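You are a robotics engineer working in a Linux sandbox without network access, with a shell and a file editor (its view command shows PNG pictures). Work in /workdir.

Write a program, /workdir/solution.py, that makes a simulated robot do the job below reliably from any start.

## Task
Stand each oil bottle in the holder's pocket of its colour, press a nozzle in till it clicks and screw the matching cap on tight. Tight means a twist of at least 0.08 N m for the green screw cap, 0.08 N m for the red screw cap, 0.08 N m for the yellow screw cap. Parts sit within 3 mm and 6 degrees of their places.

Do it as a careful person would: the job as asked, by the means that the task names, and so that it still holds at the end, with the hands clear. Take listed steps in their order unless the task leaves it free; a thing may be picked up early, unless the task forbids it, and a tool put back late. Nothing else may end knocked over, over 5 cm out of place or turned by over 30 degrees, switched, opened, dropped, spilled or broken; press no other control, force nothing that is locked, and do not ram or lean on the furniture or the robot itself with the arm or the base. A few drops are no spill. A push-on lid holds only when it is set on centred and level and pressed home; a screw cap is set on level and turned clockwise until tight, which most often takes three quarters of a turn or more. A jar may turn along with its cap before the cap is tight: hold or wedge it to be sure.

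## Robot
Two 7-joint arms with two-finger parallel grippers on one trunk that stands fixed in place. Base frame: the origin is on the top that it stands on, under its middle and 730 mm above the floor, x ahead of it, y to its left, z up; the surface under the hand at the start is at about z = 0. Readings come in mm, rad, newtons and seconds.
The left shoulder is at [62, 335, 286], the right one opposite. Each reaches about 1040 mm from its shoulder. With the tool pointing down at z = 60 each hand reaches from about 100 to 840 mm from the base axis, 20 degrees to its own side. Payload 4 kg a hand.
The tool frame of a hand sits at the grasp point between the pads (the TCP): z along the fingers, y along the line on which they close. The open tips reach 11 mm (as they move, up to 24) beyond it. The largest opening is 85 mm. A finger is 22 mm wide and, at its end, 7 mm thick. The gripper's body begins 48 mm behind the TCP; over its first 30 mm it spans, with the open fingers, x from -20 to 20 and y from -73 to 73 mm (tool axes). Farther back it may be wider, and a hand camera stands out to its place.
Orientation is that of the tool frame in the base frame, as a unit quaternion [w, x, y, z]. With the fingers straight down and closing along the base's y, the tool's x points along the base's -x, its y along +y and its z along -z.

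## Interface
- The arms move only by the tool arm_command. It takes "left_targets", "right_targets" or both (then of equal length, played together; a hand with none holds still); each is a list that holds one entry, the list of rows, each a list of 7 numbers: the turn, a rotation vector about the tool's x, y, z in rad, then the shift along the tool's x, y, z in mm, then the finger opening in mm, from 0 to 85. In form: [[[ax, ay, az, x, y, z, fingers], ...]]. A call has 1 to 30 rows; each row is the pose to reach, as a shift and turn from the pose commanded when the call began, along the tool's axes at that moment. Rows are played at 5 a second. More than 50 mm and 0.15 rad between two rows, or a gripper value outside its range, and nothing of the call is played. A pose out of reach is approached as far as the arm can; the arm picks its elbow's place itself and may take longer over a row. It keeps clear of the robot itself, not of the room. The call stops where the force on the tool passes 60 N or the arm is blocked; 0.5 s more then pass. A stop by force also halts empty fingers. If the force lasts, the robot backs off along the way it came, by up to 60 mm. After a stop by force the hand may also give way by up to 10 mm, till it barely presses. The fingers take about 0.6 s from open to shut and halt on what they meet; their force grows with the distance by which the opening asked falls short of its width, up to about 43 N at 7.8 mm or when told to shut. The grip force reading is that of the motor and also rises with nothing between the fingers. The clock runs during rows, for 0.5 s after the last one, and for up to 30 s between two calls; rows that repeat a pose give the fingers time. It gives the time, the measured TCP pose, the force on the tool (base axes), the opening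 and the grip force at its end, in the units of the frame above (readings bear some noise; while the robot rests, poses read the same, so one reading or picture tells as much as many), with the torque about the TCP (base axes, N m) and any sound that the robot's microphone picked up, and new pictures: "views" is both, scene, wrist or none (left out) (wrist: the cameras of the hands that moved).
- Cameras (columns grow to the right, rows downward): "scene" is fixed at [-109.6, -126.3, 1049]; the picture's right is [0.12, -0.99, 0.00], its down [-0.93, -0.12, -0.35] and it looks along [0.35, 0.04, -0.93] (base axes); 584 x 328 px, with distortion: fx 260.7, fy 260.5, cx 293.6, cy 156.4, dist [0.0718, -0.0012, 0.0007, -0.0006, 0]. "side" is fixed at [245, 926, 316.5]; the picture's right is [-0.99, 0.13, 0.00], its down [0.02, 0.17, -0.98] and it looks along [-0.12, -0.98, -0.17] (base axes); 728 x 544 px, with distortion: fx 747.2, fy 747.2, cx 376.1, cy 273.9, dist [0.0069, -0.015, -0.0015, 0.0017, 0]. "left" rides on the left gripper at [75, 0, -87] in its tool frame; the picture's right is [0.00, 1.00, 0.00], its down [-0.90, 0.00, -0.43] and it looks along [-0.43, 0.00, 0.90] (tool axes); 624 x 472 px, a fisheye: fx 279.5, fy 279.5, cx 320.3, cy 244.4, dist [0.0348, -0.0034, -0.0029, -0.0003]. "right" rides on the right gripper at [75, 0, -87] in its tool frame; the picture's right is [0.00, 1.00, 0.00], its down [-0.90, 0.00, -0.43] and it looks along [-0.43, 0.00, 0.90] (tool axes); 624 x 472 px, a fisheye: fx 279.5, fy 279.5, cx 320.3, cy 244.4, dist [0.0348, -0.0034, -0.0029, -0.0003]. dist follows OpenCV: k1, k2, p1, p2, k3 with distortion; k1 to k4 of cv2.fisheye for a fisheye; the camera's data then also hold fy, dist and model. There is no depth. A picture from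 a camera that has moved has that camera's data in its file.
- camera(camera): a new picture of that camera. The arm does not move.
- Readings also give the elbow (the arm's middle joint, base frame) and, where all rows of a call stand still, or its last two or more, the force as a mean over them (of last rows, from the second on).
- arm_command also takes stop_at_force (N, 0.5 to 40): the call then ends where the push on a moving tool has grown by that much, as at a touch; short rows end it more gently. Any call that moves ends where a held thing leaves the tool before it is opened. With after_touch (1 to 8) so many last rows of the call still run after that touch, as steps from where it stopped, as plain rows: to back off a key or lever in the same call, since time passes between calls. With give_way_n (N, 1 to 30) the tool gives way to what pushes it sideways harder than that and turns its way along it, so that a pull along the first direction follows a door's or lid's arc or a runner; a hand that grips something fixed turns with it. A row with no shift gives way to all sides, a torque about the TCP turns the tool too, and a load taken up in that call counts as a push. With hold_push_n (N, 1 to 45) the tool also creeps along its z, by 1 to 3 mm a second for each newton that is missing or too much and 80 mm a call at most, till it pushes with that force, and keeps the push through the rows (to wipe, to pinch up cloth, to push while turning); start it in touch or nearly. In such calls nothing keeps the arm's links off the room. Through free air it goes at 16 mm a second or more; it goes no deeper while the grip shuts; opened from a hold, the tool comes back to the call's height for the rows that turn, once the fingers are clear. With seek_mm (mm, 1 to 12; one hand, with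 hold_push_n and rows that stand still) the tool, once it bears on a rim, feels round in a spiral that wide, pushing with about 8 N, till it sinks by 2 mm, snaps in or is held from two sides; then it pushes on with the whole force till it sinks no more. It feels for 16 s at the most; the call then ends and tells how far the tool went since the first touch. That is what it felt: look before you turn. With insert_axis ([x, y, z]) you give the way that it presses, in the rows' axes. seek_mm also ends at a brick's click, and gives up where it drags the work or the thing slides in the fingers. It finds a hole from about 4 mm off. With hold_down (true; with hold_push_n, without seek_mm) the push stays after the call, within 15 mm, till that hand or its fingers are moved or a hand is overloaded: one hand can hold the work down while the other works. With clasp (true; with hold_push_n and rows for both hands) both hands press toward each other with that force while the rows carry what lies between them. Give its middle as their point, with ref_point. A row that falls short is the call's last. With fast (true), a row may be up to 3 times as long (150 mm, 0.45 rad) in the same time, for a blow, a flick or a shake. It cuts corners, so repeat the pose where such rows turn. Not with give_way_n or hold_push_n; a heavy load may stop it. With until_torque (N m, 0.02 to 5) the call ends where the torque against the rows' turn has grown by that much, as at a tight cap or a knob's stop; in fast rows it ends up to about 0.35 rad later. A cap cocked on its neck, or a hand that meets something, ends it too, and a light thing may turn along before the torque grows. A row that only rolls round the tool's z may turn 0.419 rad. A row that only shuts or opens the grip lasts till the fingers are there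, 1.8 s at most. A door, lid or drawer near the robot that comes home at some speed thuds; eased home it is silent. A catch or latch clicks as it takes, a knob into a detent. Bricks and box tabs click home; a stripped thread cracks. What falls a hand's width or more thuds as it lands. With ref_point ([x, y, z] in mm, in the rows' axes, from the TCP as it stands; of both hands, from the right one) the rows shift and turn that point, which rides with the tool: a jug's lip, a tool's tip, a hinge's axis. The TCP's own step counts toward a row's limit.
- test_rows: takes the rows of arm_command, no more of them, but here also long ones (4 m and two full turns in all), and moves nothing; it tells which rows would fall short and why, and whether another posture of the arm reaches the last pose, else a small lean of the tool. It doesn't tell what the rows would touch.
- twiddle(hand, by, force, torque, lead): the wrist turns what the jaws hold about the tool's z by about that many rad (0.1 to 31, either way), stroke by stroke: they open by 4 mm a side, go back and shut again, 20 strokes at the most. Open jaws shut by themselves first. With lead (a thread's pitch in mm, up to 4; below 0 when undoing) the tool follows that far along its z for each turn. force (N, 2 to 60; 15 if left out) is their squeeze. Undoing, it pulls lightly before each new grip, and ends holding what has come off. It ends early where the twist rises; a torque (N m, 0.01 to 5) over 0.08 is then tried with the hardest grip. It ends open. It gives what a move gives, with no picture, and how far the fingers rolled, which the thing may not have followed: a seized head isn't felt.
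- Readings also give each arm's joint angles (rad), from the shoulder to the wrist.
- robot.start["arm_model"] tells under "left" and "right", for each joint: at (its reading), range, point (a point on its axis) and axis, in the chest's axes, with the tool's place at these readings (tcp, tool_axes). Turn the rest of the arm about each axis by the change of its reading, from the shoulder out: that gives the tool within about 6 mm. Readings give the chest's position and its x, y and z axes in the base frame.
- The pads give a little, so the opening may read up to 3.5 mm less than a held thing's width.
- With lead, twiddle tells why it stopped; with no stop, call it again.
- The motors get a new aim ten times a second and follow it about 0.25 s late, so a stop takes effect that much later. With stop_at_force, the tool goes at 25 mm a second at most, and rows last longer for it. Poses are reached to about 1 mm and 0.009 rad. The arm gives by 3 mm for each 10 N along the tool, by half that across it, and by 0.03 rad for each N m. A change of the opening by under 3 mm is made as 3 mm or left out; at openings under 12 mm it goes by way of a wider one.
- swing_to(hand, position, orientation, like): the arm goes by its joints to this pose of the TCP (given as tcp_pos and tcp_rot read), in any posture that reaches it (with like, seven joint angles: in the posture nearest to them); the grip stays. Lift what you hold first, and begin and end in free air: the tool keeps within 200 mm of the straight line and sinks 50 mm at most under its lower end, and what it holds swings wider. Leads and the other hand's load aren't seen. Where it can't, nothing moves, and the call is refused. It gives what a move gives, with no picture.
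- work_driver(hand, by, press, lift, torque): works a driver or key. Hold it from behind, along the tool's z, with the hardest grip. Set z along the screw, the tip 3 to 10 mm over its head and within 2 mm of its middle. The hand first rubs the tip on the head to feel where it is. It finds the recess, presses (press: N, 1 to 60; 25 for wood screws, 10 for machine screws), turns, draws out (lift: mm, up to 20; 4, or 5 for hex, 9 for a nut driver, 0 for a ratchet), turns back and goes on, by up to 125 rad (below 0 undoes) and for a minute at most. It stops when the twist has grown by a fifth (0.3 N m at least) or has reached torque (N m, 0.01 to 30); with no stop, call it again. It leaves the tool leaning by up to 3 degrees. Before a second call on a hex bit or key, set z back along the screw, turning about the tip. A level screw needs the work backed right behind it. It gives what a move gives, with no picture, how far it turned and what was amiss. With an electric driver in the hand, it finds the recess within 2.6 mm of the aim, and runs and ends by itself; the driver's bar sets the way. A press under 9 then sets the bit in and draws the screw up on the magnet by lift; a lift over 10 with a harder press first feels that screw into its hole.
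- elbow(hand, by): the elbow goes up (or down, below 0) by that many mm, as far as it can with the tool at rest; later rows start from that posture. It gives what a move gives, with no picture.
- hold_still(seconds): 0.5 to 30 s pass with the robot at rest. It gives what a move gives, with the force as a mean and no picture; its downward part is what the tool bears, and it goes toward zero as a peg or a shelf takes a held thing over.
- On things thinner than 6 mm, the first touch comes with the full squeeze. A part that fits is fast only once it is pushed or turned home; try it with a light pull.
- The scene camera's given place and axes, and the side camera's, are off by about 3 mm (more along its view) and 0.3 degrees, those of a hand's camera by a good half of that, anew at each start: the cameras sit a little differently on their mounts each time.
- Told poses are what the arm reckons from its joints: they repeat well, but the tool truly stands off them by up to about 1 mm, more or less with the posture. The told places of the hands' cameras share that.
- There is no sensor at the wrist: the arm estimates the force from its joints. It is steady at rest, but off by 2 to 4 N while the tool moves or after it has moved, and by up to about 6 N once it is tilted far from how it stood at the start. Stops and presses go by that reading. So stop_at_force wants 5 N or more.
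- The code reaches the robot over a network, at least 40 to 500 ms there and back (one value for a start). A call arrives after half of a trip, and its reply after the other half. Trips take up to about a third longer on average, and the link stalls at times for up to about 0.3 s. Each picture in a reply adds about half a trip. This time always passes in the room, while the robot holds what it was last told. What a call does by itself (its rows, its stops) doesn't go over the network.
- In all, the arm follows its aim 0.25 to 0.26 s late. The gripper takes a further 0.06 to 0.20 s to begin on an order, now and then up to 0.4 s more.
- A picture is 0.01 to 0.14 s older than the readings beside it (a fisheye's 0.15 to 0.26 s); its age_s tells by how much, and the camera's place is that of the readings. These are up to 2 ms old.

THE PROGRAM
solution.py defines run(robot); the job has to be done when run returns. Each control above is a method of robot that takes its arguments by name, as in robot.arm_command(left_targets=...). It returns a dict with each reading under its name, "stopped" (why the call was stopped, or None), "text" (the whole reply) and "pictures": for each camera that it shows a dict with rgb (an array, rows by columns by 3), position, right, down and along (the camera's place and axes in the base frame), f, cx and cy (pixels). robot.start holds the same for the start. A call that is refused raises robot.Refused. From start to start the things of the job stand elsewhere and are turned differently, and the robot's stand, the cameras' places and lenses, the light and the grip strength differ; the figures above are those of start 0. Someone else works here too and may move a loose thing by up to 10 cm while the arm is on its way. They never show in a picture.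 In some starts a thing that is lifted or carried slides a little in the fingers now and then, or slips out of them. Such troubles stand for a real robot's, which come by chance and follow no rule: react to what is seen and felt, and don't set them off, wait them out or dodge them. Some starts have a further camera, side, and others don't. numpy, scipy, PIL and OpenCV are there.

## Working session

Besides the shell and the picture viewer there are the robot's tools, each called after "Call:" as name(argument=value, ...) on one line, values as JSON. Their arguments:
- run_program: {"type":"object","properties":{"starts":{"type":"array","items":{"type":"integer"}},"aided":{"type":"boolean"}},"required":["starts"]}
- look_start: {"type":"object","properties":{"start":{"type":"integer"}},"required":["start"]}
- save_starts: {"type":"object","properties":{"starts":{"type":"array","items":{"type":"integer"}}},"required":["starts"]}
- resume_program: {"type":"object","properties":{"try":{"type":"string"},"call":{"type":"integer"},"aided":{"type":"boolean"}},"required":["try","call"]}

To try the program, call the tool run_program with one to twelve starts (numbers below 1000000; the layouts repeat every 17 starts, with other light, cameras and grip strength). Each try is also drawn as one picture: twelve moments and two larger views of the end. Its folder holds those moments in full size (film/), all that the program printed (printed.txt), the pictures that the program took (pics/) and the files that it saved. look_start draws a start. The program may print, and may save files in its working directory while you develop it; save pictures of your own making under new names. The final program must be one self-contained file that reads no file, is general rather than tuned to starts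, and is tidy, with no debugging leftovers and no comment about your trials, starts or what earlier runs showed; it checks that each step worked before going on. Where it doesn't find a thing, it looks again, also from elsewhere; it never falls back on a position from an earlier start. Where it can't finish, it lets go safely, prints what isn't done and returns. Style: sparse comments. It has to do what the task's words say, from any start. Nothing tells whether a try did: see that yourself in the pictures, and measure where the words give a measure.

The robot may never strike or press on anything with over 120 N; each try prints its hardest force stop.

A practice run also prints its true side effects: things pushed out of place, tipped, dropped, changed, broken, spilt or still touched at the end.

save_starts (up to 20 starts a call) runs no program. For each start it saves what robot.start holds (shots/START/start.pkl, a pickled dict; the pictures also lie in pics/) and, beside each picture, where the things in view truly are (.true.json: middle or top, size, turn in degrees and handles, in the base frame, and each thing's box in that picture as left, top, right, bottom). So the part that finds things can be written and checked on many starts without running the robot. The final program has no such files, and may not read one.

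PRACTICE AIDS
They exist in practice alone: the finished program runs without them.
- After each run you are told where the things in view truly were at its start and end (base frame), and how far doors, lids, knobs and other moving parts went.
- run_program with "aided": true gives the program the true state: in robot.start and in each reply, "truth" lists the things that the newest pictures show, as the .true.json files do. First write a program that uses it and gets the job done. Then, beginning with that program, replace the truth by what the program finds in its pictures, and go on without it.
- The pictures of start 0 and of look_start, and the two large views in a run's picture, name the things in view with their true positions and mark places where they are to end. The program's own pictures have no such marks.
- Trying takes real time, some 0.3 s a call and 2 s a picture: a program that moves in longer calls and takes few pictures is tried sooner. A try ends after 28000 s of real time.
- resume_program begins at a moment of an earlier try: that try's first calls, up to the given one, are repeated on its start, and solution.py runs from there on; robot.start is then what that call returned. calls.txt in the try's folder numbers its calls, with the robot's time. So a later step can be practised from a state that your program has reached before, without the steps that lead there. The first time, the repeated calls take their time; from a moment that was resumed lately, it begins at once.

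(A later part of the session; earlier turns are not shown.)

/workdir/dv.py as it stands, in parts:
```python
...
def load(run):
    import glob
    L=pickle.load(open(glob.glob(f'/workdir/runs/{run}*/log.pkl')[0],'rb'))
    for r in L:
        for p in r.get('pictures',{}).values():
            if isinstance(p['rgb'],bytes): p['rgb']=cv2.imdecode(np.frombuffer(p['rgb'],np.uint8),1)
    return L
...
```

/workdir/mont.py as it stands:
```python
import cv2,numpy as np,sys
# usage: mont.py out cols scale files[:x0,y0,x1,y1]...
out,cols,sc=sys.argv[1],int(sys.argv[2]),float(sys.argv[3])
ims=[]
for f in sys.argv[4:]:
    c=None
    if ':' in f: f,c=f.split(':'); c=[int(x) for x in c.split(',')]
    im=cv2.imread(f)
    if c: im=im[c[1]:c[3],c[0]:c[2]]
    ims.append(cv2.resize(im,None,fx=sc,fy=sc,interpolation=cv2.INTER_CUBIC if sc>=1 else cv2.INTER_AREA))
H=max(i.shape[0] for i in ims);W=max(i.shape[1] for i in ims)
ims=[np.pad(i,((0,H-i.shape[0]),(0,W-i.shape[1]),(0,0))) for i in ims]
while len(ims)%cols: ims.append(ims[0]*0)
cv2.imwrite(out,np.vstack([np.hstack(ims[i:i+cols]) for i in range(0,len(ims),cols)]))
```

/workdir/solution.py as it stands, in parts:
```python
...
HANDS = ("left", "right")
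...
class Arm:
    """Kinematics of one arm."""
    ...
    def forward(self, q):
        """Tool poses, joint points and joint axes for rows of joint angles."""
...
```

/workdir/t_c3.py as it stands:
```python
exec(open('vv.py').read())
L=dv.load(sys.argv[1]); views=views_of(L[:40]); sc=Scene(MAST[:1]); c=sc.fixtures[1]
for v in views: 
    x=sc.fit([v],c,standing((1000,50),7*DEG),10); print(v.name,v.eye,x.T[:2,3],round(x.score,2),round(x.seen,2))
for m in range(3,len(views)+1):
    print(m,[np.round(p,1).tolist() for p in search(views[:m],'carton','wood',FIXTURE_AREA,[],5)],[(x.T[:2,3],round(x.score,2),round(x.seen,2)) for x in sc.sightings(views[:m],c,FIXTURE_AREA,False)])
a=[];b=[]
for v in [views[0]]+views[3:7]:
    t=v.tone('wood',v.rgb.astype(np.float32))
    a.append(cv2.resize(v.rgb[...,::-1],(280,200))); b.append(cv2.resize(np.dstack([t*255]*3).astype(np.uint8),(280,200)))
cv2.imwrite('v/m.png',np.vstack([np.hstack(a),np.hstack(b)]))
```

```bash
cd /workdir && sed -n 120,185p src/i_job.py; cat src/g_plan.py
```

```text
        hand, width = pick.hand, pick.grip.width
        try:
            tool = self.reach(plan)
            least = width - 3 if plan.target else min(0.6 * width, 16)
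            for opening in np.arange(width - 3, least - 3.6, -3.5):
                body.jaws(hand, opening)
                if body.width(hand) > opening + 1.8:
                    break
            dbg("width", body.width(hand), width)  #DBG
            if not self.holds(hand) or plan.target and abs(body.width(hand) - width) > 3.5:
                body.jaws(hand, pick.opening)
                body.go(hand, back(tool, STANDOFF[thing.kind]), step=15)
                thing.lose()
                raise Trouble(f"the {hand} hand missed the {thing}")
        except Trouble as trouble:
            if not isinstance(trouble, Setback):
                self.planner.failed.append(pick)
            raise
        self.scene.held = thing
        return tool

    def put_back(self, plan, tool):
        """Takes a part back the way it came and leaves it where it lay."""
        body, hand = self.body, plan.pick.hand
        self.keep_hold(hand)
        to_hover = (plan.path[-1] - body.aim[hand])[:3, 3]
        if length(to_hover[:2]) < 12 and to_hover[2] > 1:
            body.go(hand, moved(body.aim[hand], to_hover * Z), step=10)
        trail = [back(tool, STANDOFF[plan.thing.kind]), *plan.path]
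        nearest = min(range(len(trail)), key=lambda k: np.dot(apart(trail[k], body.aim[hand]), (1, 200)))
        body.go(hand, *trail[nearest::-1], step=20)
        self.keep_hold(hand)
        self.lower(hand, moved(tool, 10 * Z), 0.0)
        self.lower(hand, pose(np.append(body.aim[hand][:2, 3], tool[2, 3]), tool[:3, :3]), 1.0)
        self.let_go(plan, plan.thing.T)
        self.scout.look(hand)

    def move(self, plan):
        """Carries out a plan; a part that doesn't go in is put back."""
        body, thing, hand = self.body, plan.thing, plan.pick.hand
        dbg("=====", thing, hand, "to", plan.target, "tilts", *(round(np.arccos(-T[2, 2].clip(-1, 1)) / DEG) for T in (plan.pick.grip.tool, plan.path[-1])))  #DBG
        tool = self.take(plan)
        held = inverse(plan.pick.grip.tool) @ plan.pick.grip.T
        try:
            body.go(hand, moved(tool, 15 * Z), step=15)
            self.keep_hold(hand)
            start = back(plan.pick.grip.tool, STANDOFF[thing.kind])
            arrived = body.play(hand, np.concatenate([between(body.aim[hand], start, 15), plan.path]))
            self.keep_hold(hand)
            if not arrived:
                self.planner.failed.append(plan.pick)
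                raise Trouble(f"the {hand} hand was stopped with the {thing}")
            dbg_slide(self, hand, thing, held)  #DBG
            end = plan.goal @ inverse(held)
            body.sounds = ""
            place = {"bottle": self.stand, "nozzle": self.plug, "cap": self.set_on}[thing.kind]
            (place if plan.target else self.set_down)(plan, end)
        except Setback:
            gap = (body.tool(hand) @ held - plan.goal)[:3, 3]
            if plan.target in self.scene.bottles and length(gap[:2]) < 10 and gap[2] < 55:
                thing.T, thing.seat = plan.goal, plan.target
            raise
        except Trouble:
            if plan.target in self.scene.bottles:
                plan.target.views, plan.target.done = [], False
            raise
# ---------------------------------------------------------------- planning

SAFE_HEIGHT = 160.0
STANDOFF = {"bottle": 70.0, "cap": 55.0, "nozzle": 55.0}
DIAMETER = {"cap": 28.0, "nozzle": 18.0}
SLIDE = 22.0
SWIVELS = (0.0, 0.4, -0.4, 0.8, -0.8, 1.2, -1.2)
# Along the axis of each part: the stretch that the pads can hold, and how low they may reach for it to go home.
GRIP_ZONE = {"bottle": (20, 86, 64), "cap": (0, 38, 9), "nozzle": (8, 18, 9)}

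Grip = namedtuple("Grip", "T tool width cost direct")
Pick = namedtuple("Pick", "cost hand grip opening q way high", defaults=(None, None))
Plan = namedtuple("Plan", "thing pick goal path target")


def back(T, by):
    return T @ pose((0, 0, -by))


def closing_frames(thing):
    """The part's pose, turned about its axis so that its y is a line on which the jaws may close."""
    if thing.kind == "bottle":
        frames = [(thing.T @ pose(R=turn(k * np.pi / 2 * Z)), 46.0 if k % 2 else 28.0, 2.0 * (k % 2)) for k in range(4)]
        return [(T, width, cost + 5 * abs(T[2, 1])) for T, width, cost in frames if abs(T[2, 1]) < 0.72]
    width = DIAMETER[thing.kind]
    if abs(thing.axis[2]) > 0.96:
        return [(thing.T @ pose(R=turn(a * DEG * Z)), width, 0.0) for a in range(0, 360, 15)]
    level = pose(thing.T[:3, 3], frame(np.cross(Z, thing.axis), thing.axis))
    rolls = (0, 15, -15, 30, -30) if thing.kind == "cap" else (0, 12, -12)
    return [(level @ pose(R=turn((roll + half) * DEG * Z)), width, abs(roll) / 8)
            for roll in rolls for half in (0, 180)]


def grips(thing, floor):
    """Ways to hold a part that rests at the height floor."""
    low, high, limit = GRIP_ZONE[thing.kind]
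    for T, width, cost in closing_frames(thing):
        tip, balls = tip_reach(width), hand_balls(width + 6)
        corners = np.array([(11, 0, tip), (-11, 0, tip), (-11, 0, tip - 37), (11, 0, tip - 37)])
        edge = np.linspace(corners, np.roll(corners, 1, 0), 60).reshape(-1, 3)
        for lean in range(-170, 181, 10):
            R = turn(lean * DEG * Y) @ downward()
            if (T[:3, :3] @ R)[2, 2] > -0.25:
                continue
            across, _, along = (edge @ R.T).T
            side, depth = -1 if lean > 0 else 1, 11.0 if thing.kind != "cap" else 11 + abs(np.sin(lean * DEG))
            shift = side * (depth - (side * across).max())
            if abs(T[2, 0]) > 0.5:
                room = (apply(T @ pose((shift, 0, 0), R), balls[:, :3])[:, 2] - balls[:, 3]).min() - floor - 1.8
                shift, depth = shift + min(room, 0) / -T[2, 0], depth + min(room, 0) / abs(T[2, 0])
            if depth < 3.5:
                continue
            held = along[np.abs(across + shift) < 0.5]
            over_neck = along[np.abs(across + shift) < (5.5 if thing.kind == "nozzle" else 99)]
            for rise, direct in ((limit - over_neck.min(), True), ((low + high - held.min() - held.max()) / 2, False)):
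                contact = min(high, held.max() + rise) - max(low, held.min() + rise)
                if contact > 4 and (abs(lean) <= 80 if direct else thing.kind != "bottle" or not thing.upright):
                    tool = T @ pose((shift, 0, rise), R)
                    effort = cost + 8 / contact + 6 * (1 + tool[2, 2])
                    yield Grip(thing.T if thing.kind == "bottle" else T, tool, width, effort, direct)


def rough_grips(thing, floor, fineness):
    """Ways to hold a small lying part askew, which will do to get it out of a corner."""
    points = apply(thing.T, np.vstack(SHAPES[thing.kind])) - thing.centre
    for skew in range(0, 360, 15):
        y = turn(skew * DEG * Z) @ unit(thing.axis * (1, 1, 0))
        width, middle = float(np.ceil(np.ptp(points @ y) / 2) * 2), ((points @ y).min() + (points @ y).max()) / 2
        for lean, offset in itertools.product(np.arange(-45, 46, 15 / fineness), np.arange(-6, 7, 6 / fineness ** 2)):
            R = frame(y, -Z) @ turn(lean * DEG * Y)
            tip = np.append(thing.centre[:2], floor + 1.6 + 11 * abs(R[2, 0])) + middle * y + offset * np.cross(y, Z)
            across, _, along = (thing.centre - tip) @ R
            if abs(across) < 9 and along < -2.5:
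                cost = 7 + 3 * abs(np.sin(2 * skew * DEG)) + abs(across) / 6 + 6 * (1 + R[2, 2])
                yield Grip(thing.T, back(pose(tip, R), tip_reach(width)), width, cost, False)


class Planner:
    """Finds grips, postures and paths that keep clear of everything known."""

    def __init__(self, body, scene):
        self.body, self.scene = body, scene
        self.last_hand, self.failed, self.taken = None, [], []
        self.for_hand = {hand: body.own_solids(hand, parked=True)[0] for hand in HANDS}
        self.for_links = {hand: body.own_solids(hand, parked=True)[1] for hand in HANDS}

    def has_failed(self, hand, tool):
        gaps = [apart(tool, pick.grip.tool) for pick in self.failed if pick.hand == hand]
        return any(distance < 20 and angle < 0.33 for distance, angle in gaps)

    def postures(self, hand, tools, solids):
        """For each tool pose and swivel, the joint angles and what they cost; the cost is inf where they won't do."""
        arm = self.body.arms[hand]
        q = np.stack([arm.solve(tools, swivel) for swivel in SWIVELS], 1)
        cost, slack = np.full(q.shape[:2], np.inf), arm.slack(q)
        good = (slack > 0.08) & (q[..., 3] > 0.4)
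        if good.any():
            gap = arm.link_clearance(q[good], solids + self.for_links[hand])
            cost[good] = np.where(gap > 12, 30 / np.maximum(gap, 1) + 0.25 / slack[good], np.inf)
        return q, cost + np.abs(SWIVELS) + 0.5 * (hand != self.last_hand)

    def follows(self, hand, q, poses, solids):
        """The posture at the end of a path, or None if the arm can't go along it."""
        arm = self.body.arms[hand]
        postures = arm.follow(q, poses)
        if postures is not None and arm.link_clearance(postures, solids + self.for_links[hand]).min() > 8:
            return postures[-1]

    def gaps(self, hand, tools, opening, solids, offsets=(pose(),), shifts=(0 * Z,)):
        """Least gap of the hand at each of the tools, moved by offsets in its own axes and by shifts."""
        poses = np.stack([tools @ offset + np.pad(np.reshape(shift, (3, 1)), ((0, 1), (3, 0)))
                          for offset in offsets for shift in shifts])
        gaps = hand_clearance(poses.reshape(-1, 4, 4), hand_balls(opening), solids + self.for_hand[hand], 12)
        gaps = gaps.reshape(len(poses), -1).min(0)
        return gaps - 99 * (gaps < 0)

    def way_up(self, hand, T, opening, solids):
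        """A direction in which the hand can leave for the safe height, and its pose there."""
        balls = hand_balls(opening)
        rise = max(SAFE_HEIGHT + 25 - (apply(T, balls[:, :3])[:, 2] - balls[:, 3]).min(), 1.0)
        ways = [Z, unit(Z - T[:3, 2]), -T[:3, 2]] + [unit(2 * Z + heading(a)) for a in np.arange(8) * np.pi / 4]
        least = min(self.gaps(hand, T[None], opening, solids)[0] - 1, 8)
        for way in ways:
            high = moved(T, way / max(way[2], 0.4) * rise)
            gaps = self.gaps(hand, between(T, high, 15), opening, solids)
            if way[2] > 0.4 and gaps.min() > least and gaps[-1] > 11:
                yield way / way[2], high

    def picks(self, thing, direct):
        """Ways to take a part from where it is, the easiest first."""
        floor = lowest(thing.kind, thing.T)
        options = [g for g in grips(thing, floor) if g.direct or not direct]
        if direct or thing.kind == "bottle" or abs(thing.axis[2]) > 0.5:
            return self.rate(thing, options)
        picks = self.rate(thing, options + list(rough_grips(thing, floor, 1)))
        return picks if len(picks) > 30 else self.rate(thing, options + list(rough_grips(thing, floor, 2)))

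    def rate(self, thing, options):
        """Those of the grips that a hand can take, the easiest first."""
        solids, standoff, picks = self.scene.solids(thing), STANDOFF[thing.kind], []
        for hand, width in itertools.product(HANDS, {g.width for g in options}):
            same = [g for g in options if g.width == width and not self.has_failed(hand, g.tool)]
            if not same:
                continue
            tools = np.array([g.tool for g in same])
            q, cost = self.postures(hand, tools, solids)
            index = np.flatnonzero(np.isfinite(cost).any(1))
            if len(index):
                shut = self.gaps(hand, tools[index], width, solids, shifts=(0 * Z, 10 * Z, 20 * Z))
                offsets = [back(pose(), d) for d in np.linspace(0, standoff, 5)]
                plays = np.array([9.0, 6.0, 3.5])
                gaps = np.array([np.minimum(shut, self.gaps(hand, tools[index], width + 2 * play, solids, offsets))
                                 for play in plays])
                risk = np.where(gaps > 1.0, 12 / np.maximum(gaps, 1) + 10 / plays[:, None], np.inf)
                for i, risk, play in zip(index, risk.min(0), plays[risk.argmin(0)]):
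                    picks += [Pick(same[i].cost + risk + cost[i, k], hand, same[i], width + 2 * play, q[i, k])
                              for k in np.argsort(cost[i])[:3] if np.isfinite(risk + cost[i, k])]
        return sorted(picks, key=lambda pick: pick.cost)

    def approach(self, thing, pick):
        """Completes a pick with the way down to it; also gives the posture at the grip."""
        solids, before = self.scene.solids(thing), back(pick.grip.tool, STANDOFF[thing.kind])
        q = self.follows(pick.hand, pick.q, [pick.grip.tool], solids)
        for way, high in self.way_up(pick.hand, before, pick.opening, solids + thing.solids()) if q is not None else ():
            top = self.follows(pick.hand, q, through([pick.grip.tool, before, high], 40), solids)
            if top is not None:
                return pick._replace(way=way, high=high, q=top), q
        return None, None

    def drops(self, thing, pick, goals, hover, solids):
        """What it costs to let go of the part at each of the goals."""
        grip = pick.grip
        tools = goals @ inverse(grip.T) @ grip.tool
        cost = self.postures(pick.hand, tools, solids)[1].min(1)
        good = np.isfinite(cost)
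        if good.any():
            descent = np.linspace(0, hover, 3)[:, None] * Z
            retreat = [back(pose(), d) for d in np.linspace(0, STANDOFF[thing.kind], 4)]
            gaps = np.minimum(self.gaps(pick.hand, tools[good], grip.width, solids, shifts=descent),
                              self.gaps(pick.hand, tools[good], grip.width + 12, solids, offsets=retreat))
            table = hand_clearance(tools[good], hand_balls(grip.width), [])
            cost[good] += np.where((gaps > 4) & (table > 1.2), 30 / np.maximum(gaps, 1), np.inf)
        spin = length(turn_vector(grip.tool[:3, :3].T @ tools[:, :3, :3]))
        return cost + 6 * (1 + tools[:, 2, 2]) + 0.7 * spin

    def carry(self, thing, pick, q, goal, hover):
        """Tool poses that take a part from just over where it was picked to hover above its goal, or None."""
        hand, grip, width, solids = pick.hand, pick.grip, pick.grip.width, self.scene.solids(thing)
        held = inverse(grip.tool) @ grip.T
        start, end = back(grip.tool, STANDOFF[thing.kind]), goal @ inverse(held)
        q = self.follows(hand, q, [moved(grip.tool, 15 * Z), start], solids)
        if q is None:
            return None
        over = moved(end, hover * Z)
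        balls = np.vstack([hand_balls(width), thing_balls(thing.kind, held)])
        slid = [thing_balls(thing.kind, back(held, by)) for by in (0, SLIDE)[:1 + (thing.kind == "bottle")]]
        roomy = np.vstack([hand_balls(width), np.vstack(slid) + (0, 0, 0, 8)])
        around = solids + self.for_hand[hand]
        aside = unit(np.cross(Z, over[:3, 3] - start[:3, 3]))
        tries = 0
        for rise, detour in sorted(itertools.product((0, 45, 90, 135, 190, 250), (0, 70, -70, 150, -150)),
                                   key=lambda o: o[0] + 0.4 * abs(o[1])):
            a = moved(start, pick.way * rise)
            b = moved(over, Z * max(12, a[2, 3] - over[2, 3]))
            middle = pose((a[:3, 3] + b[:3, 3]) / 2 + detour * aside,
                          a[:3, :3] @ turn(turn_vector(a[:3, :3].T @ b[:3, :3]) / 2))
            if hand_clearance(through([a, middle, b], 12, 0.05), roomy, around).min() < 9:
                continue
            if hand_clearance(through([start, a], 12), balls, around).min() < 1:
                continue
            path = through([start, a, middle, b, over], 30, 0.12)
            if self.follows(hand, q, [*path, end, back(end, STANDOFF[thing.kind])], solids) is not None:
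                return path
            tries += 1
            if tries > 2:
                break

    def transfer(self, thing, picks, goals_for, hover, target=None, accept=None, patience=25):
        """The easiest plan that takes a part to one of the goals that goals_for gives for a grip."""
        solids = self.scene.solids(thing)
        if target in self.scene.bottles:
            solids = self.scene.solids(thing, target, *self.scene.riders(target)) + target.solids()[:1]
        options, known = [], {}
        for pick in picks:
            key = pick.hand, id(pick.grip)
            if len(options) > 40 and pick.cost > picks[0].cost + 4:
                break
            if key not in known:
                goals = np.array(goals_for(pick.grip))
                known[key] = goals, self.drops(thing, pick, goals, hover, solids)
            goals, costs = known[key]
            options += [(pick.cost + costs[k] + 0.5 * n, pick, goals[k])
                        for n, k in enumerate(np.argsort(costs)[:8]) if np.isfinite(costs[k])]
        approaches, failures = {}, {}
        while options and patience:
            _, pick, goal = options.pop(int(np.argmin([cost + failures.get(id(p.grip), 0) for cost, p, _ in options])))
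            if id(pick) not in approaches:
                approaches[id(pick)] = self.approach(thing, pick)
            full, q = approaches[id(pick)]
            failures[id(pick.grip)] = failures.get(id(pick.grip), 0) + 0.7
            if full is not None:
                patience -= 1
                path = self.carry(thing, full, q, goal, hover)
                if path is not None and (accept is None or accept(goal)):
                    return Plan(thing, full, goal, path, target)

    def target(self, thing):
        """What takes a part, or None if that isn't ready for it."""
        scene = self.scene
        if thing.kind == "bottle":
            return scene.holder
        if thing.kind == "nozzle":
            return next((b for b in scene.bottles if b.done and not scene.riders(b)), None)
        bottle = scene.bottles[COLOURS.index(thing.colour)]
        return bottle if any(nozzle.done for nozzle in scene.riders(bottle)) else None

    def home(self, thing, target):
        """A plan that takes a part to its place in one go."""
        if thing.kind == "bottle":
            seat, hover = self.scene.pocket(thing.colour), HOLDER_HEIGHT - POCKET_FLOOR + 14 + SLIDE
        else:
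            rise, hover = (CAP_LOOSE, 44.0) if thing.kind == "cap" else (NOZZLE_HOME, 22.0)
            seat = target.T @ pose(rise * Z)
        goals = [seat @ pose(R=turn(spin * DEG * Z)) for spin in range(0, 360, 180 if thing.kind == "bottle" else 15)]
        return self.transfer(thing, self.picks(thing, True), lambda grip: goals, hover, target)

    def from_above(self, part, level, opening):
        """A hand and its posture well above a part, from which it can go down to a level and turn freely."""
        body, solids = self.body, self.scene.solids(part, *self.scene.riders(part))
        tools = np.array([pose(np.append(part.centre[:2], level), downward(a * DEG)) for a in range(0, 360, 30)])
        options = []
        for hand in HANDS:
            q, cost = self.postures(hand, tools, solids)
            cost += 0.3 * np.abs(q - body.joints(hand)).max(-1) + np.abs(q[..., 6]) / 2
            cost += length(part.centre - body.arms[hand].shoulder) / 150
            gaps = self.gaps(hand, tools, opening, solids, shifts=(0 * Z, 30 * Z, 60 * Z))[:, None]
            cost += np.where(gaps > 1, 40 / np.maximum(gaps, 1), np.inf)
            options += [(cost[i, k], hand, tools[i], q[i, k]) for i, k in np.argwhere(np.isfinite(cost))]
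        for _, hand, tool, q in sorted(options, key=lambda option: option[0])[:12]:
            high = pose(np.append(tool[:2, 3], SAFE_HEIGHT + 65), tool[:3, :3])
            q = self.follows(hand, q, [tool, *between(tool, high)], solids)
            if q is not None:
                return hand, q
        raise Trouble(f"no hand can reach the top of the {part}")

    def free_places(self, thing):
        """Roomy places on the table, not far from a part and from the holder."""
        scene = self.scene
        points = np.array([[(x, y, 12.0)] for y in range(-400, 500, 20) for x in range(120, 640, 20)])
        solids = scene.solids(thing) + MAST + scene.posts + [rod(p, p + 40 * Z, 60) for p in self.taken]
        tall = [s for s in solids if s.corners()[:, 2].max() > 90]
        room = np.minimum(clearance(points, 0, solids, 75), clearance(points + 70 * Z, 0, tall, 200) / 1.6)
        points = points[:, 0]
        worth = room - 0.04 * length(points - thing.centre) - 0.06 * length(points - scene.holder.centre)
        worth[(room < 32) | (length(points - thing.centre) < 25) | ~scene.on_table(points)] = -np.inf
        places = []
        while len(places) < 4 and np.isfinite(worth.max()):
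            places.append(points[worth.argmax()])
            worth[length(points - places[-1]) < 90] = -np.inf
        return places

    def aside(self, thing, handy):
        """A plan that puts a part down elsewhere, at a pose that handy approves of."""
        places, before = self.free_places(thing), thing.T

        def goals(grip):
            rests = [np.eye(3)]
            if abs(thing.axis[2]) < 0.5:
                rests = [grip.T[:3, :3]] + rests * (thing.kind == "bottle")
            elif not thing.upright:
                rests += [turn(side * np.pi / 2 * Y) for side in (1, -1)]
            return [resting(thing.kind, place, turn(a * DEG * Z) @ R)
                    for place in places for R in rests for a in range(0, 360, 30)]

        def accept(goal):
            thing.T = goal
            try:
                return handy(thing)
            finally:
                thing.T = before

        return self.transfer(thing, self.picks(thing, False), goals, 50.0, accept=accept) if places else None
```

```bash
cd /workdir && python3 t_c3.py 026_start120 2>&1 | cut -c1-260; cp v/m.png v/m120.png; python3 t_c3.py 026_start103 2>&1 | cut -c1-260; python3 mont.py v/m2.png 1 1 v/m120.png v/m.png
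```

```text
scene [ 350.7 -337.  1066.8] [999.21  53.77] 0.99 0.17
left [306.52 454.83 494.03] [1000.   50.] 0.0 0.0
right [ 308.08 -455.59  494.48] [1000.   50.] 0.0 0.0
left [315.2  -82.18 418.04] [1000.52   48.62] 0.91 0.19
left [585.84  38.44 417.34] [1000.   50.] 0.0 0.0
left [154.76 -99.05 417.84] [1001.66   50.27] 0.91 0.18
left [438.54 244.36 417.74] [999.88  50.18] 0.0 0.0
right [ 650.2  -304.63  283.38] [1000.   50.] 0.0 0.0
right [225.74 109.69 283.78] [1000.   50.] 0.0 0.0
right [703.26  22.04 283.48] [999.97  51.11] 1.0 0.19
3 [[784.0, -108.0, 2.2], [714.0, 4.0, 2.1], [826.0, 18.0, 0.1], [896.0, -80.0, 2.1]] [(array([812.66,  29.89]), np.float64(0.2), np.float64(0.44))]
4 [[714.0, 4.0, 2.1], [826.0, 60.0, 2.0], [756.0, -66.0, 2.1], [672.0, -66.0, 2.9], [798.0, -136.0, 2.1]] [(array([816.61,  14.88]), np.float64(0.17), np.float64(1.11))]
5 [[826.0, 32.0, 0.1], [714.0, 4.0, 2.1], [756.0, -66.0, 2.1], [812.0, 144.0, 0.0], [924.0, -66.0, 0.3]] [(array([801.32, 149.39]), np.float64(0.18), np.float64(1.0))]
6 [[826.0, 60.0, 2.0], [854.0, -10.0, 2.0], [728.0, 18.0, 2.0], [756.0, -66.0, 2.1], [812.0, 144.0, 0.0]] [(array([812.57, 133.29]), np.float64(0.17), np.float64(1.2))]
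7 [[826.0, 60.0, 2.0], [728.0, 18.0, 2.0], [756.0, -66.0, 2.1], [812.0, 144.0, 0.0], [840.0, -80.0, 0.3]] [(array([ 801.09, -115.18]), np.float64(0.16), np.float64(1.79))]
8 [[826.0, 60.0, 2.0], [728.0, 18.0, 2.0], [756.0, -66.0, 2.1], [812.0, 144.0, 0.0], [840.0, -80.0, 0.3]] [(array([833.74, -47.76]), np.float64(0.14), np.float64(1.92))]
9 [[826.0, 60.0, 2.0], [728.0, 18.0, 2.0], [756.0, -66.0, 2.1], [812.0, 144.0, 0.0], [896.0, -80.0, 2.1]] [(array([832.62, -48.28]), np.float64(0.15), np.float64(1.92))]
10 [[896.0, 18.0, 2.5], [798.0, 4.0, 1.4], [812.0, 88.0, 1.4], [896.0, 74.0, 0.9], [784.0, -94.0, 0.1]] [(array([915.95,  69.23]), np.float64(0.14), np.float64(1.24))]
scene [ 282.8 -268.6 1065.9] [1003.84   50.8 ] 0.99 0.35
left [307.9  453.84 497.11] [1000.   50.] 0.0 0.0
right [ 309.18 -454.86  498.57] [1000.   50.] 0.0 0.0
right [371.08  47.55 423.26] [1003.94   52.18] 0.97 0.24
right [ 587.68 -170.36  422.55] [1000.   50.] 0.0 0.0
right [152.44 -29.74 422.86] [1000.   50.] 0.0 0.0
left [510.7  396.61 421.2 ] [999.78  48.84] 0.92 0.31
left [ 494.15 -185.33  286.5 ] [1000.   50.] 0.0 0.0
left [634.35  24.37 286.4 ] [999.23  50.65] 0.0 0.0
left [113.92 -79.67 284.54] [1000.   50.] 0.0 0.0
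left [112.67 -79.47 234.34] [1000.   50.] 0.0 0.0
3 [[826.0, 18.0, 0.1], [742.0, 4.0, 0.3], [896.0, 60.0, 0.5], [924.0, -10.0, 2.4]] [(array([920.9 ,   6.84]), np.float64(0.26), np.float64(0.44))]
4 [[826.0, 18.0, 0.1], [742.0, 18.0, 0.1], [882.0, -24.0, 2.4], [756.0, 88.0, 1.4], [658.0, -108.0, 3.0]] [(array([800.2 ,  95.29]), np.float64(0.26), np.float64(0.98))]
5 [[826.0, 18.0, 0.1], [742.0, 18.0, 0.1], [882.0, -24.0, 2.4], [756.0, 88.0, 1.4], [854.0, -80.0, 0.3]] [(array([801.98,  94.69]), np.float64(0.21), np.float64(1.25))]
6 [[826.0, 18.0, 0.1], [742.0, 18.0, 0.1], [882.0, -24.0, 2.4], [854.0, -80.0, 0.3], [756.0, 88.0, 1.4]] [(array([801.07,  95.24]), np.float64(0.18), np.float64(1.51))]
7 [[938.0, 102.0, 1.7], [840.0, 88.0, 1.7], [966.0, 46.0, 1.3], [924.0, 186.0, 1.7]] [(array([1003.98,   50.11]), np.float64(0.86), np.float64(0.9))]
8 [[938.0, 102.0, 1.7], [840.0, 88.0, 1.7], [966.0, 46.0, 1.3], [924.0, 186.0, 1.7]] [(array([1003.98,   50.11]), np.float64(0.86), np.float64(0.9))]
9 [[826.0, 88.0, 1.7], [938.0, 102.0, 1.7], [1092.0, 32.0, 1.8]] [(array([1000.78,   49.36]), np.float64(0.77), np.float64(0.9))]
10 [[826.0, 88.0, 1.7], [938.0, 102.0, 1.7], [1092.0, 32.0, 1.8]] [(array([1000.78,   49.36]), np.float64(0.77), np.float64(0.9))]
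11 [[826.0, 88.0, 1.7], [938.0, 102.0, 1.7], [1092.0, 32.0, 1.8]] [(array([1000.78,   49.36]), np.float64(0.77), np.float64(0.9))]
```

View /workdir/v/m2.png

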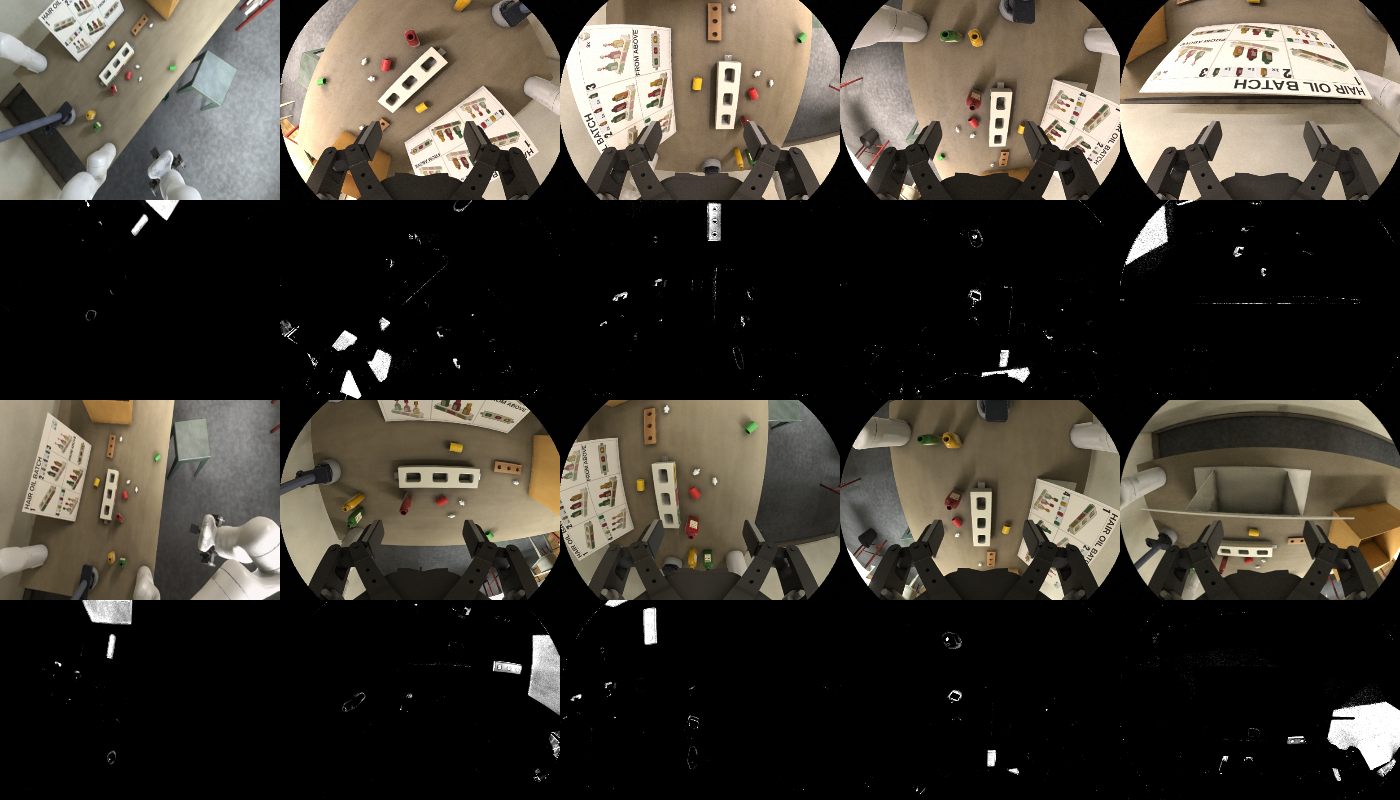

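```bash
cd /workdir && cat dbg_tail.py | head -70; cat dv.py | head -40; cat src/c_arm.py
```

```text
import pickle as _pickle, time as _time
_DBG = {"log": [], "n": 0, "t0": _time.time()}


def dbg_call(body, name, arguments, r):
    _DBG["n"] += 1
    hand = arguments.get("hand") or next((h for h in HANDS if h + "_targets" in arguments), None)
    opts = {k: v for k, v in arguments.items() if not k.endswith("_targets") and k not in ("hand", "position", "orientation", "like")}
    extra = {k: v for k, v in r.items() if not k.startswith(("left_", "right_", "chest", "stopped")) and k not in ("text", "t", "truth", "pictures") and "joints allow" not in k}
    if hand and name != 'camera':
        more = ""
        if name == "swing_to":
            more = f" dq {np.abs(body.joints(hand) - arguments['like']).max():.2f}"
        T = body.tool(hand)
        print(f"  .[{_DBG['n']}] t{r['t']} {name} {hand} {opts or ''} p{r[hand + '_tcp_pos']} tilt{np.degrees(np.arccos(np.clip(-T[2, 2], -1, 1))):.0f} F{r[hand + '_force']} w{r[hand + '_gripper_width']}/{r[hand + '_gripper_force']}{more} {(r['stopped'] or '')[:70]} {extra or ''}")
    _DBG["log"].append({k: v for k, v in (body.reading | {"pictures": {}} | r).items() if k != "text" and k != "arm_model"} | {"call": name, "hand": hand})


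def dbg(*a):
    print("  #", *a)


def dbg_save(start):
    for r in [start] + _DBG["log"]:
        for p in r.get("pictures", {}).values():
            if "rgb" in p and not isinstance(p["rgb"], bytes):
                p["rgb"] = cv2.imencode(".png", p["rgb"])[1].tobytes()
    _pickle.dump([start] + _DBG["log"], open("log.pkl", "wb"))


import sys as _sys, traceback as _tb
_NAMES = {"amla": "green", "hibiscus": "red", "sesame": "yellow"}


def dbg_begin(job):
    _DBG["out"], _DBG["start"] = _sys.stdout, dict(job.body.robot.start)
    _sys.stdout = open("out.txt", "w", buffering=1)
    np.set_printoptions(suppress=True, precision=2)


def dbg_crash():
    _tb.print_exc(file=_sys.stdout)


def dbg_truth(body, thing, near):
    ts = [t for t in body.reading.get("truth") or [] if thing.kind in t["name"] and "stand" not in t["name"]
          and thing.colour in (t["name"].split()[0], _NAMES.get(t["name"].split()[0]))]
    return min(ts, key=lambda t: length(t["centre"] - near), default=None)


def dbg_slide(job, hand, thing, held):
    tool, c0 = job.body.tool(hand), apply(held, Z * height(thing.kind) / 2)
    t = dbg_truth(job.body, thing, apply(tool, c0))
    if t and thing.kind != "bottle":
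        b = min((b for b in job.body.reading["truth"] if "bottle" in b["name"]), key=lambda b: length(np.subtract(b["centre"], t["centre"])[:2]), default=None)
        if b: dbg("off", thing.kind, *np.subtract(t["centre"], b["centre"])[:2])
    if t: dbg("hand", thing, "-", f"TRUE {(apply(inverse(tool), t['centre']) - c0).round(1)} tilt {t['tilt']} (expected {np.arccos(np.clip((tool @ held)[2, 2], -1, 1)) / DEG:.0f})")


def dbg_end(job):
    _sys.stdout.close()
    _sys.stdout = _DBG["out"]
    dbg_save(_DBG["start"])
    lines = [l.strip() for l in open("out.txt") if not l.startswith("  ")]
    print(" | ".join(lines)[-600:], f"| real {_time.time() - _DBG['t0']:.0f}")
import numpy as np,cv2,pickle,json
from scipy.spatial.transform import Rotation as Rot
def q2R(q): return Rot.from_quat([q[1],q[2],q[3],q[0]]).as_matrix()
def proj(c,P):
    P=np.asarray(P,float); M=np.array([c['right'],c['down'],c['along']]); X=(P-np.array(c['position']))@M.T
    d=c['dist']
    if c['model']=='fisheye':
        r=np.hypot(X[...,0],X[...,1])+1e-9; t=np.arctan2(r,X[...,2]); t2=t*t
        s=t*(1+t2*(d[0]+t2*(d[1]+t2*(d[2]+t2*d[3]))))/r; u,v=X[...,0]*s,X[...,1]*s
    else:
        x,y=X[...,0]/X[...,2],X[...,1]/X[...,2]; r=x*x+y*y; k=1+r*(d[0]+r*(d[1]+r*d[4]))
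        u=x*k+2*d[2]*x*y+d[3]*(r+2*x*x); v=y*k+d[2]*(r+2*y*y)+2*d[3]*x*y
    return np.stack([c['cx']+c['f']*u,c['cy']+c['fy']*v],-1)
def ray(c,uv):
    uv=np.asarray(uv,float).reshape(-1,1,2); K=np.array([[c['f'],0,c['cx']],[0,c['fy'],c['cy']],[0,0,1]])
    n=(cv2.fisheye.undistortPoints(uv,K,np.array(c['dist'])) if c['model']=='fisheye' else cv2.undistortPoints(uv,K,np.array(c['dist']))).reshape(-1,2)
    d=np.c_[n,np.ones(len(n))]@np.array([c['right'],c['down'],c['along']]); return d/np.linalg.norm(d,axis=1)[:,None]
def hit(c,uv,z=0):
    d=ray(c,uv); o=np.array(c['position']); return o+d*((z-o[2])/d[:,2])[:,None]
def line(im,c,a,b,col,sc=1,n=12):
    p=(proj(c,np.linspace(a,b,n))+.5)*sc-.5
    cv2.polylines(im,[np.round(p*16).astype(np.int32)],False,col,1,cv2.LINE_AA,4)
def box(im,c,cen,half,R=np.eye(3),col=(0,255,255),sc=1):
    import itertools
    V=np.array(list(itertools.product((-1,1),repeat=3)))
    for i in range(8):
        for j in range(i):
            if np.abs(V[i]-V[j]).sum()==2: line(im,c,cen+R@(V[i]*half),cen+R@(V[j]*half),col,sc)
def bgr(c,sc=1,g=1):
    im=c['rgb'][...,::-1].copy()
    if g!=1: im=(255*(im/255.)**g).astype(np.uint8)
    return cv2.resize(im,None,fx=sc,fy=sc,interpolation=cv2.INTER_CUBIC)
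def load(run):
    import glob
    L=pickle.load(open(glob.glob(f'/workdir/runs/{run}*/log.pkl')[0],'rb'))
    for r in L:
        for p in r.get('pictures',{}).values():
            if isinstance(p['rgb'],bytes): p['rgb']=cv2.imdecode(np.frombuffer(p['rgb'],np.uint8),1)
    return L
def grid(ims,cols,path='v/a.png',sc=1):
# ---------------------------------------------------------------- the robot's shape

OPEN = 85.0
CAMERA_IN_TOOL = pose((75, 0, -87), frame(np.array([-0.9, 0, -0.43]), np.array([-0.43, 0, 0.9])))
MAST = [rod((0, 0, 0), (0, 0, 80), 46), Solid(pose((-19, 0, 89)), (91, 25, 11), 8.0),
        rod((0, 0, 90), (-240, 0, 930), 21), Solid(pose((-150, 0, 900)), (150, 130, 120), 0.0)]


def tip_reach(opening):
    """How far the fingertips stand out beyond the TCP."""
    return np.sqrt(57.0 ** 2 - (opening / 2 - 6) ** 2) - 32.65


def finger_joints(opening):
    """Knuckles of the finger on the +y side as (y, z): inner link, outer link, each from palm to finger."""
    half, tip = opening / 2, tip_reach(opening)
    swing = 0.8 * (1 - opening / OPEN) - 0.117
    return np.array([(13.2, -77), (half + 7.7, tip - 44.5),
                     (30.6 + 31.7 * np.cos(swing), -83.3 + 31.7 * np.sin(swing)), (half + 25.5, tip - 51)])


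def hand_balls(opening):
    """The hand as balls (x, y, z, radius) in the tool frame."""
    half, tip = opening / 2, tip_reach(opening)
    a, b, c, d = finger_joints(opening)
    finger = [(x, half + y, tip - z, 1) for x in (-10, -3.3, 3.3, 10) for y in (1, 6.5) for z in (1, 9, 18, 28)]
    finger += [(x, half + 10, tip - z, 3) for x in (-5, 5) for z in (11, 20, 30)]
    finger += [(x, *p, 7) for x in (-13, 13) for p in np.linspace(a, b, 5)]
    finger += [(x, *p, 7.5) for x in (-8, 8) for p in [*np.linspace(c, d, 5), (b + d) / 2]]
    finger += [(0, 22, -86, 20), (-45, 5, -95, 14), (-45, 5, -109, 14), (60, 10, -152, 17), (60, 30, -152, 17)]
    body = [(27 * np.cos(t), 27 * np.sin(t), -114, 12) for t in np.arange(8) * np.pi / 4]
    body += [(0, 0, -96, 30), (81, 0, -99, 21), (54, 0, -113, 8), (0, 0, -309, 56)]
    body += [(0, 0, z, 41) for z in (-145, -175, -205, -235, -265)]
    finger = np.array(finger, float)
    balls = np.vstack([finger, finger * (1, -1, 1, 1), body])
    balls[:, 3] += np.clip(-balls[:, 2] / 25, 0, 6)
    return balls


def finger_solids(tool, opening):
    """What of a hand can hide things from its own camera."""
    half, tip = opening / 2, tip_reach(opening)
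    a, b, c, d = finger_joints(opening)
    solids = [Solid(tool @ pose((0, 0, -92)), (34, 45, 29), 0.0)]
    for side in (1, -1):
        solids.append(Solid(tool @ pose((0, side * (half + 4.2), tip - 19)), (11.6, 4, 19.8), 0.0))
        solids.append(Solid(tool @ pose((0, side * (half + 11), tip - 27)), (8, 4, 20), 0.0))
        for p, q, wide in ((a, b, 20.5), (c, d, 15), (b, d, 15)):
            p, q = np.array([0, side * p[0], p[1]]), np.array([0, side * q[0], q[1]])
            solids.append(Solid(tool @ pose((p + q) / 2, frame(X, q - p)), (7, wide, length(q - p) / 2 + 7), 0.0))
    return solids


def thing_balls(kind, T):
    """A part at T as balls."""
    balls = {"nozzle": [(0, 0, 6, 7), (0, 0, 13, 10), (0, 0, 23, 4.5)],
             "cap": [(*p, 5) for z in (4, 19, 35) for p in ring(z, 10, n=3)],
             "bottle": [(*p, 5) for z in range(4, 95, 12) for p in ring(z, 18.5, 9.5, 2, n=2)] + [(0, 0, 110, 12)]}
    balls = np.array(balls[kind], float)
    return np.c_[apply(T, balls[:, :3]), balls[:, 3]]


def hand_clearance(poses, balls, solids, floor=0.0):
    """Gap between balls that ride with the tool and the solids; the gap to the table counts floor more."""
    points = apply(poses, balls[:, :3])
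    table = (points[..., 2] - balls[:, 3]).min(-1) + floor
    return np.minimum(clearance(points, balls[:, 3], solids, 40.0), table)


def euler_zyz(R):
    """Both sets of z-y-z Euler angles of a rotation."""
    a = np.stack([np.arctan2(R[..., 1, 2], R[..., 0, 2]), np.arccos(np.clip(R[..., 2, 2], -1, 1)),
                  np.arctan2(R[..., 2, 1], -R[..., 2, 0])], -1)
    return a, np.stack([wrap(a[..., 0] + np.pi), -a[..., 1], wrap(a[..., 2] + np.pi)], -1)


def wrap(angle):
    return (angle + np.pi) % (2 * np.pi) - np.pi


class Arm:
    """Kinematics of one arm."""

    def __init__(self, hand, start):
        model = start["arm_model"][hand]
        chest = pose(start["chest position"], np.array(start["chest axes"]).T)
        self.hand, self.side = hand, 1 if hand == "left" else -1
        self.at, self.limits = np.array(model["at"]), np.array(model["range"])
        self.points = apply(chest, model["point"])
        self.axes = unit(np.array(model["axis"]) @ chest[:3, :3].T)
        _, y, z = np.array(model["tool_axes"])
        self.tool = chest @ pose(model["tcp"], frame(y, z))
        tool, points, axes = (a[0] for a in self.forward(np.zeros((1, 7))))
        self.signs = np.sign(axes.sum(1))
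        self.tool_at_zero = tool[:3, :3]
        self.shoulder = np.append(points[0, :2], points[1, 2])
        self.upper, self.fore, self.wrist = np.diff([points[1, 2], points[3, 2], points[5, 2], tool[2, 3]])
        self.column = [rod(self.shoulder * (1, 1, 0), self.shoulder - 60 * Z, 47),
                       rod(self.shoulder - 75 * Z, self.shoulder + 60 * Z, 68),
                       Solid(pose(self.shoulder * (1, 1, 0) + (-40, 0, 45)), (14, 28, 45), 0.0)]

    def forward(self, q):
        """Tool poses, joint points and joint axes for rows of joint angles."""
        R, shift, points, axes = np.tile(np.eye(3), (len(q), 1, 1)), np.zeros((len(q), 3)), [], []
        for point, axis, angle in zip(self.points, self.axes, (q - self.at).T):
            points.append(R @ point + shift)
            axes.append(R @ axis)
            K = np.cross(np.eye(3), axis)
            R = R @ (np.eye(3) + np.sin(angle)[:, None, None] * K + (1 - np.cos(angle))[:, None, None] * (K @ K))
            shift = points[-1] - R @ point
        tool = np.tile(np.eye(4), (len(q), 1, 1))
        tool[:, :3, :3], tool[:, :3, 3] = R @ self.tool[:3, :3], R @ self.tool[:3, 3] + shift
        return tool, np.stack(points, 1), np.stack(axes, 1)

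    def solve(self, poses, swivel):
        """Approximate joint angles with the elbow swivelled away from straight up; NaN where out of reach."""
        reach = poses[:, :3, 3] - self.wrist * poses[:, :3, 2] - self.shoulder
        span = length(reach)
        along = reach / span[:, None]
        with np.errstate(invalid="ignore"):
            lift = np.arccos((self.upper ** 2 + span ** 2 - self.fore ** 2) / (2 * self.upper * span))[:, None]
        across = unit(np.cross(Z, along))
        out = np.cos(swivel) * np.cross(along, across) + np.sin(swivel) * across
        upper = np.cos(lift) * along + np.sin(lift) * out
        fore = (reach - self.upper * upper) / self.fore
        hinge = unit(np.cross(upper, fore)) * self.signs[3]
        a, b = euler_zyz(frame(hinge, upper))
        shoulder = np.where(np.abs(a[:, 2:]) < np.abs(b[:, 2:]), a, b)
        a, b = euler_zyz(np.swapaxes(frame(hinge, fore), 1, 2) @ poses[:, :3, :3] @ self.tool_at_zero.T)
        wrist = np.where(np.abs(a[:, :1]) < np.abs(b[:, :1]) + 1.2 * np.sign(a[:, 1:2] * self.signs[5]), a, b)
        bend = np.arccos(np.clip((upper * fore).sum(1), -1, 1)) * self.signs[3]
        return np.c_[shoulder, bend, wrist] * self.signs

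    def slack(self, q):
        """Distance of the nearest joint from its end; negative where q is not a posture."""
        return np.nan_to_num(np.minimum(q - self.limits[:, 0], self.limits[:, 1] - q).min(-1), nan=-1.0)

    def follow(self, q, poses):
        """Postures in which the arm goes through the poses with the least joint motion, or None."""
        postures = []
        for goal in poses:
            for _ in range(8):
                tool, points, axes = (a[0] for a in self.forward(q[None]))
                error = np.r_[(goal[:3, 3] - tool[:3, 3]) / 300, turn_vector(goal[:3, :3] @ tool[:3, :3].T)]
                if length(error) < 0.004:
                    break
                J = np.c_[np.cross(axes, tool[:3, 3] - points) / 300, axes].T
                q = q + J.T @ np.linalg.solve(J @ J.T + 1e-3 * np.eye(6), error)
            else:
                return None
            if self.slack(q) < 0.03 or q[3] < 0.3:
                return None
            postures.append(q)
        return np.array(postures)

    def link_solids(self, q, opening):
        tool, points, _ = (a[0] for a in self.forward(q[None]))
        hand = Solid(tool @ pose((15, 0, -72)), (85, max(48, opening / 2 + 32), 97), 30.0)
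        return [rod(points[1], points[3], 52), rod(points[3], points[5], 50), hand,
                rod(points[3] - 55 * Z, points[3] + 55 * Z, 62),
                rod(points[5] - 50 * tool[:3, 2], points[6], 50)]

    def link_clearance(self, q, solids):
        """Gap between the arm's two long links and the solids, the table, or its own hand."""
        tool, points, _ = self.forward(q)
        shoulder, elbow, wrist = points[:, 1], points[:, 3], points[:, 5]
        upper = np.linspace(shoulder, elbow, 8, axis=1)[:, 2:]
        links = np.concatenate([upper, np.linspace(elbow, wrist, 7, axis=1)[:, 1:]], 1)
        radii = np.array([48, 48, 48, 48, 52, 62, 52, 48, 44, 44, 48, 54])
        gap = np.minimum(clearance(links, radii, solids), (links[..., 2] - radii).min(1))
        hand = apply(tool, [(0, 0, -220), (0, 0, -140), (0, 0, -50), (70, 0, -110), (60, 0, -150)])
        own = length(hand[:, :, None] - upper[:, None]) - np.array([42, 55, 60, 28, 45])[:, None] - 50
        return np.minimum(gap, own.min((1, 2)))
```

```bash
cd /workdir && cat > t_bulge.py <<'EOF'
import sys,pickle,glob
exec(open('solution.py').read().split('import pickle as _pickle')[0])
for run in sys.argv[1:]:
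    L=pickle.load(open(f'runs/{run}/log.pkl','rb')); arms={h:Arm(h,L[0]) for h in HANDS}
    ys=[];xs=[];es=[];zs=[]
    for a,b in zip(L,L[1:]):
        if b['call']=='swing_to':
            h=b['hand']; q=np.linspace(a[h+'_joint angles'],b[h+'_joint angles'],12); T,P,_=arms[h].forward(q)
            ys.append(np.abs(T[:,1,3]).max()); xs+= [T[:,0,3].min(),T[:,0,3].max()]; es.append(np.abs(P[:,3:,1]).max()); zs.append(T[:,2,3].max())
    print(run,len(ys),'y',np.sort(ys)[-4:].round(),'x',round(min(xs)),round(max(xs)),'links y',np.sort(es)[-3:].round(),'z',round(max(zs)),flush=True)
EOF
python3 t_bulge.py $(ls runs | grep -E '^(036|025)_')
```

```text
Traceback (most recent call last):
  File "/workdir/t_bulge.py", line 4, in <module>
    L=pickle.load(open(f'runs/{run}/log.pkl','rb')); arms={h:Arm(h,L[0]) for h in HANDS}
                  ~~~~^^^^^^^^^^^^^^^^^^^^^^^^^^^^
FileNotFoundError: [Errno 2] No such file or directory: 'runs/025_start100/log.pkl'
```

```bash
cd /workdir && python3 t_bulge.py $(ls runs | grep -E '^(036|026)_'); df -h /workdir | tail -1
```

```text
026_start102 85 y [530. 530. 530. 531.] x 92 651 links y [531. 567. 589.] z 623
026_start103 47 y [531. 531. 531. 531.] x 110 726 links y [548. 577. 585.] z 406
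026_start107 75 y [530. 530. 531. 531.] x 31 562 links y [532. 532. 592.] z 451
026_start112 75 y [530. 531. 531. 531.] x -44 528 links y [531. 531. 532.] z 459
026_start113 51 y [530. 530. 530. 531.] x 37 479 links y [531. 538. 538.] z 530
026_start114 56 y [530. 530. 530. 530.] x 90 567 links y [530. 531. 531.] z 423
026_start115 86 y [531. 531. 531. 617.] x 66 501 links y [531. 531. 616.] z 442
026_start116 73 y [530. 531. 591. 625.] x 31 716 links y [531. 531. 558.] z 411
026_start117 61 y [530. 530. 530. 531.] x 16 553 links y [530. 530. 665.] z 409
026_start118 66 y [530. 531. 531. 558.] x 81 556 links y [532. 571. 590.] z 407
026_start120 54 y [530. 530. 531. 536.] x 110 727 links y [531. 537. 538.] z 407
036_start121 73 y [530. 530. 531. 531.] x 68 561 links y [532. 540. 540.] z 408
036_start122 54 y [530. 530. 530. 531.] x 42 553 links y [530. 531. 531.] z 406
036_start123 60 y [531. 531. 531. 531.] x 84 483 links y [531. 532. 534.] z 407
036_start124 87 y [530. 531. 531. 531.] x 30 560 links y [531. 532. 550.] z 521
036_start125 56 y [530. 530. 530. 531.] x 37 534 links y [531. 531. 663.] z 407
036_start126 56 y [530. 530. 530. 531.] x 91 527 links y [530. 532. 532.] z 406
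036_start127 67 y [531. 531. 531. 531.] x 69 651 links y [532. 541. 542.] z 426
036_start128 49 y [530. 530. 530. 531.] x 90 509 links y [530. 531. 596.] z 408
036_start137 60 y [530. 530. 531. 531.] x 109 726 links y [539. 540. 579.] z 426
036_start141 78 y [531. 531. 579. 580.] x 31 614 links y [628. 703. 758.] z 443
036_start145 47 y [530. 530. 530. 530.] x 89 581 links y [531. 531. 595.] z 412
036_start154 22 y [530. 530. 709. 709.] x 160 650 links y [543. 639. 639.] z 579
/dev/vda        252G  5.4G   76G   7% /
```

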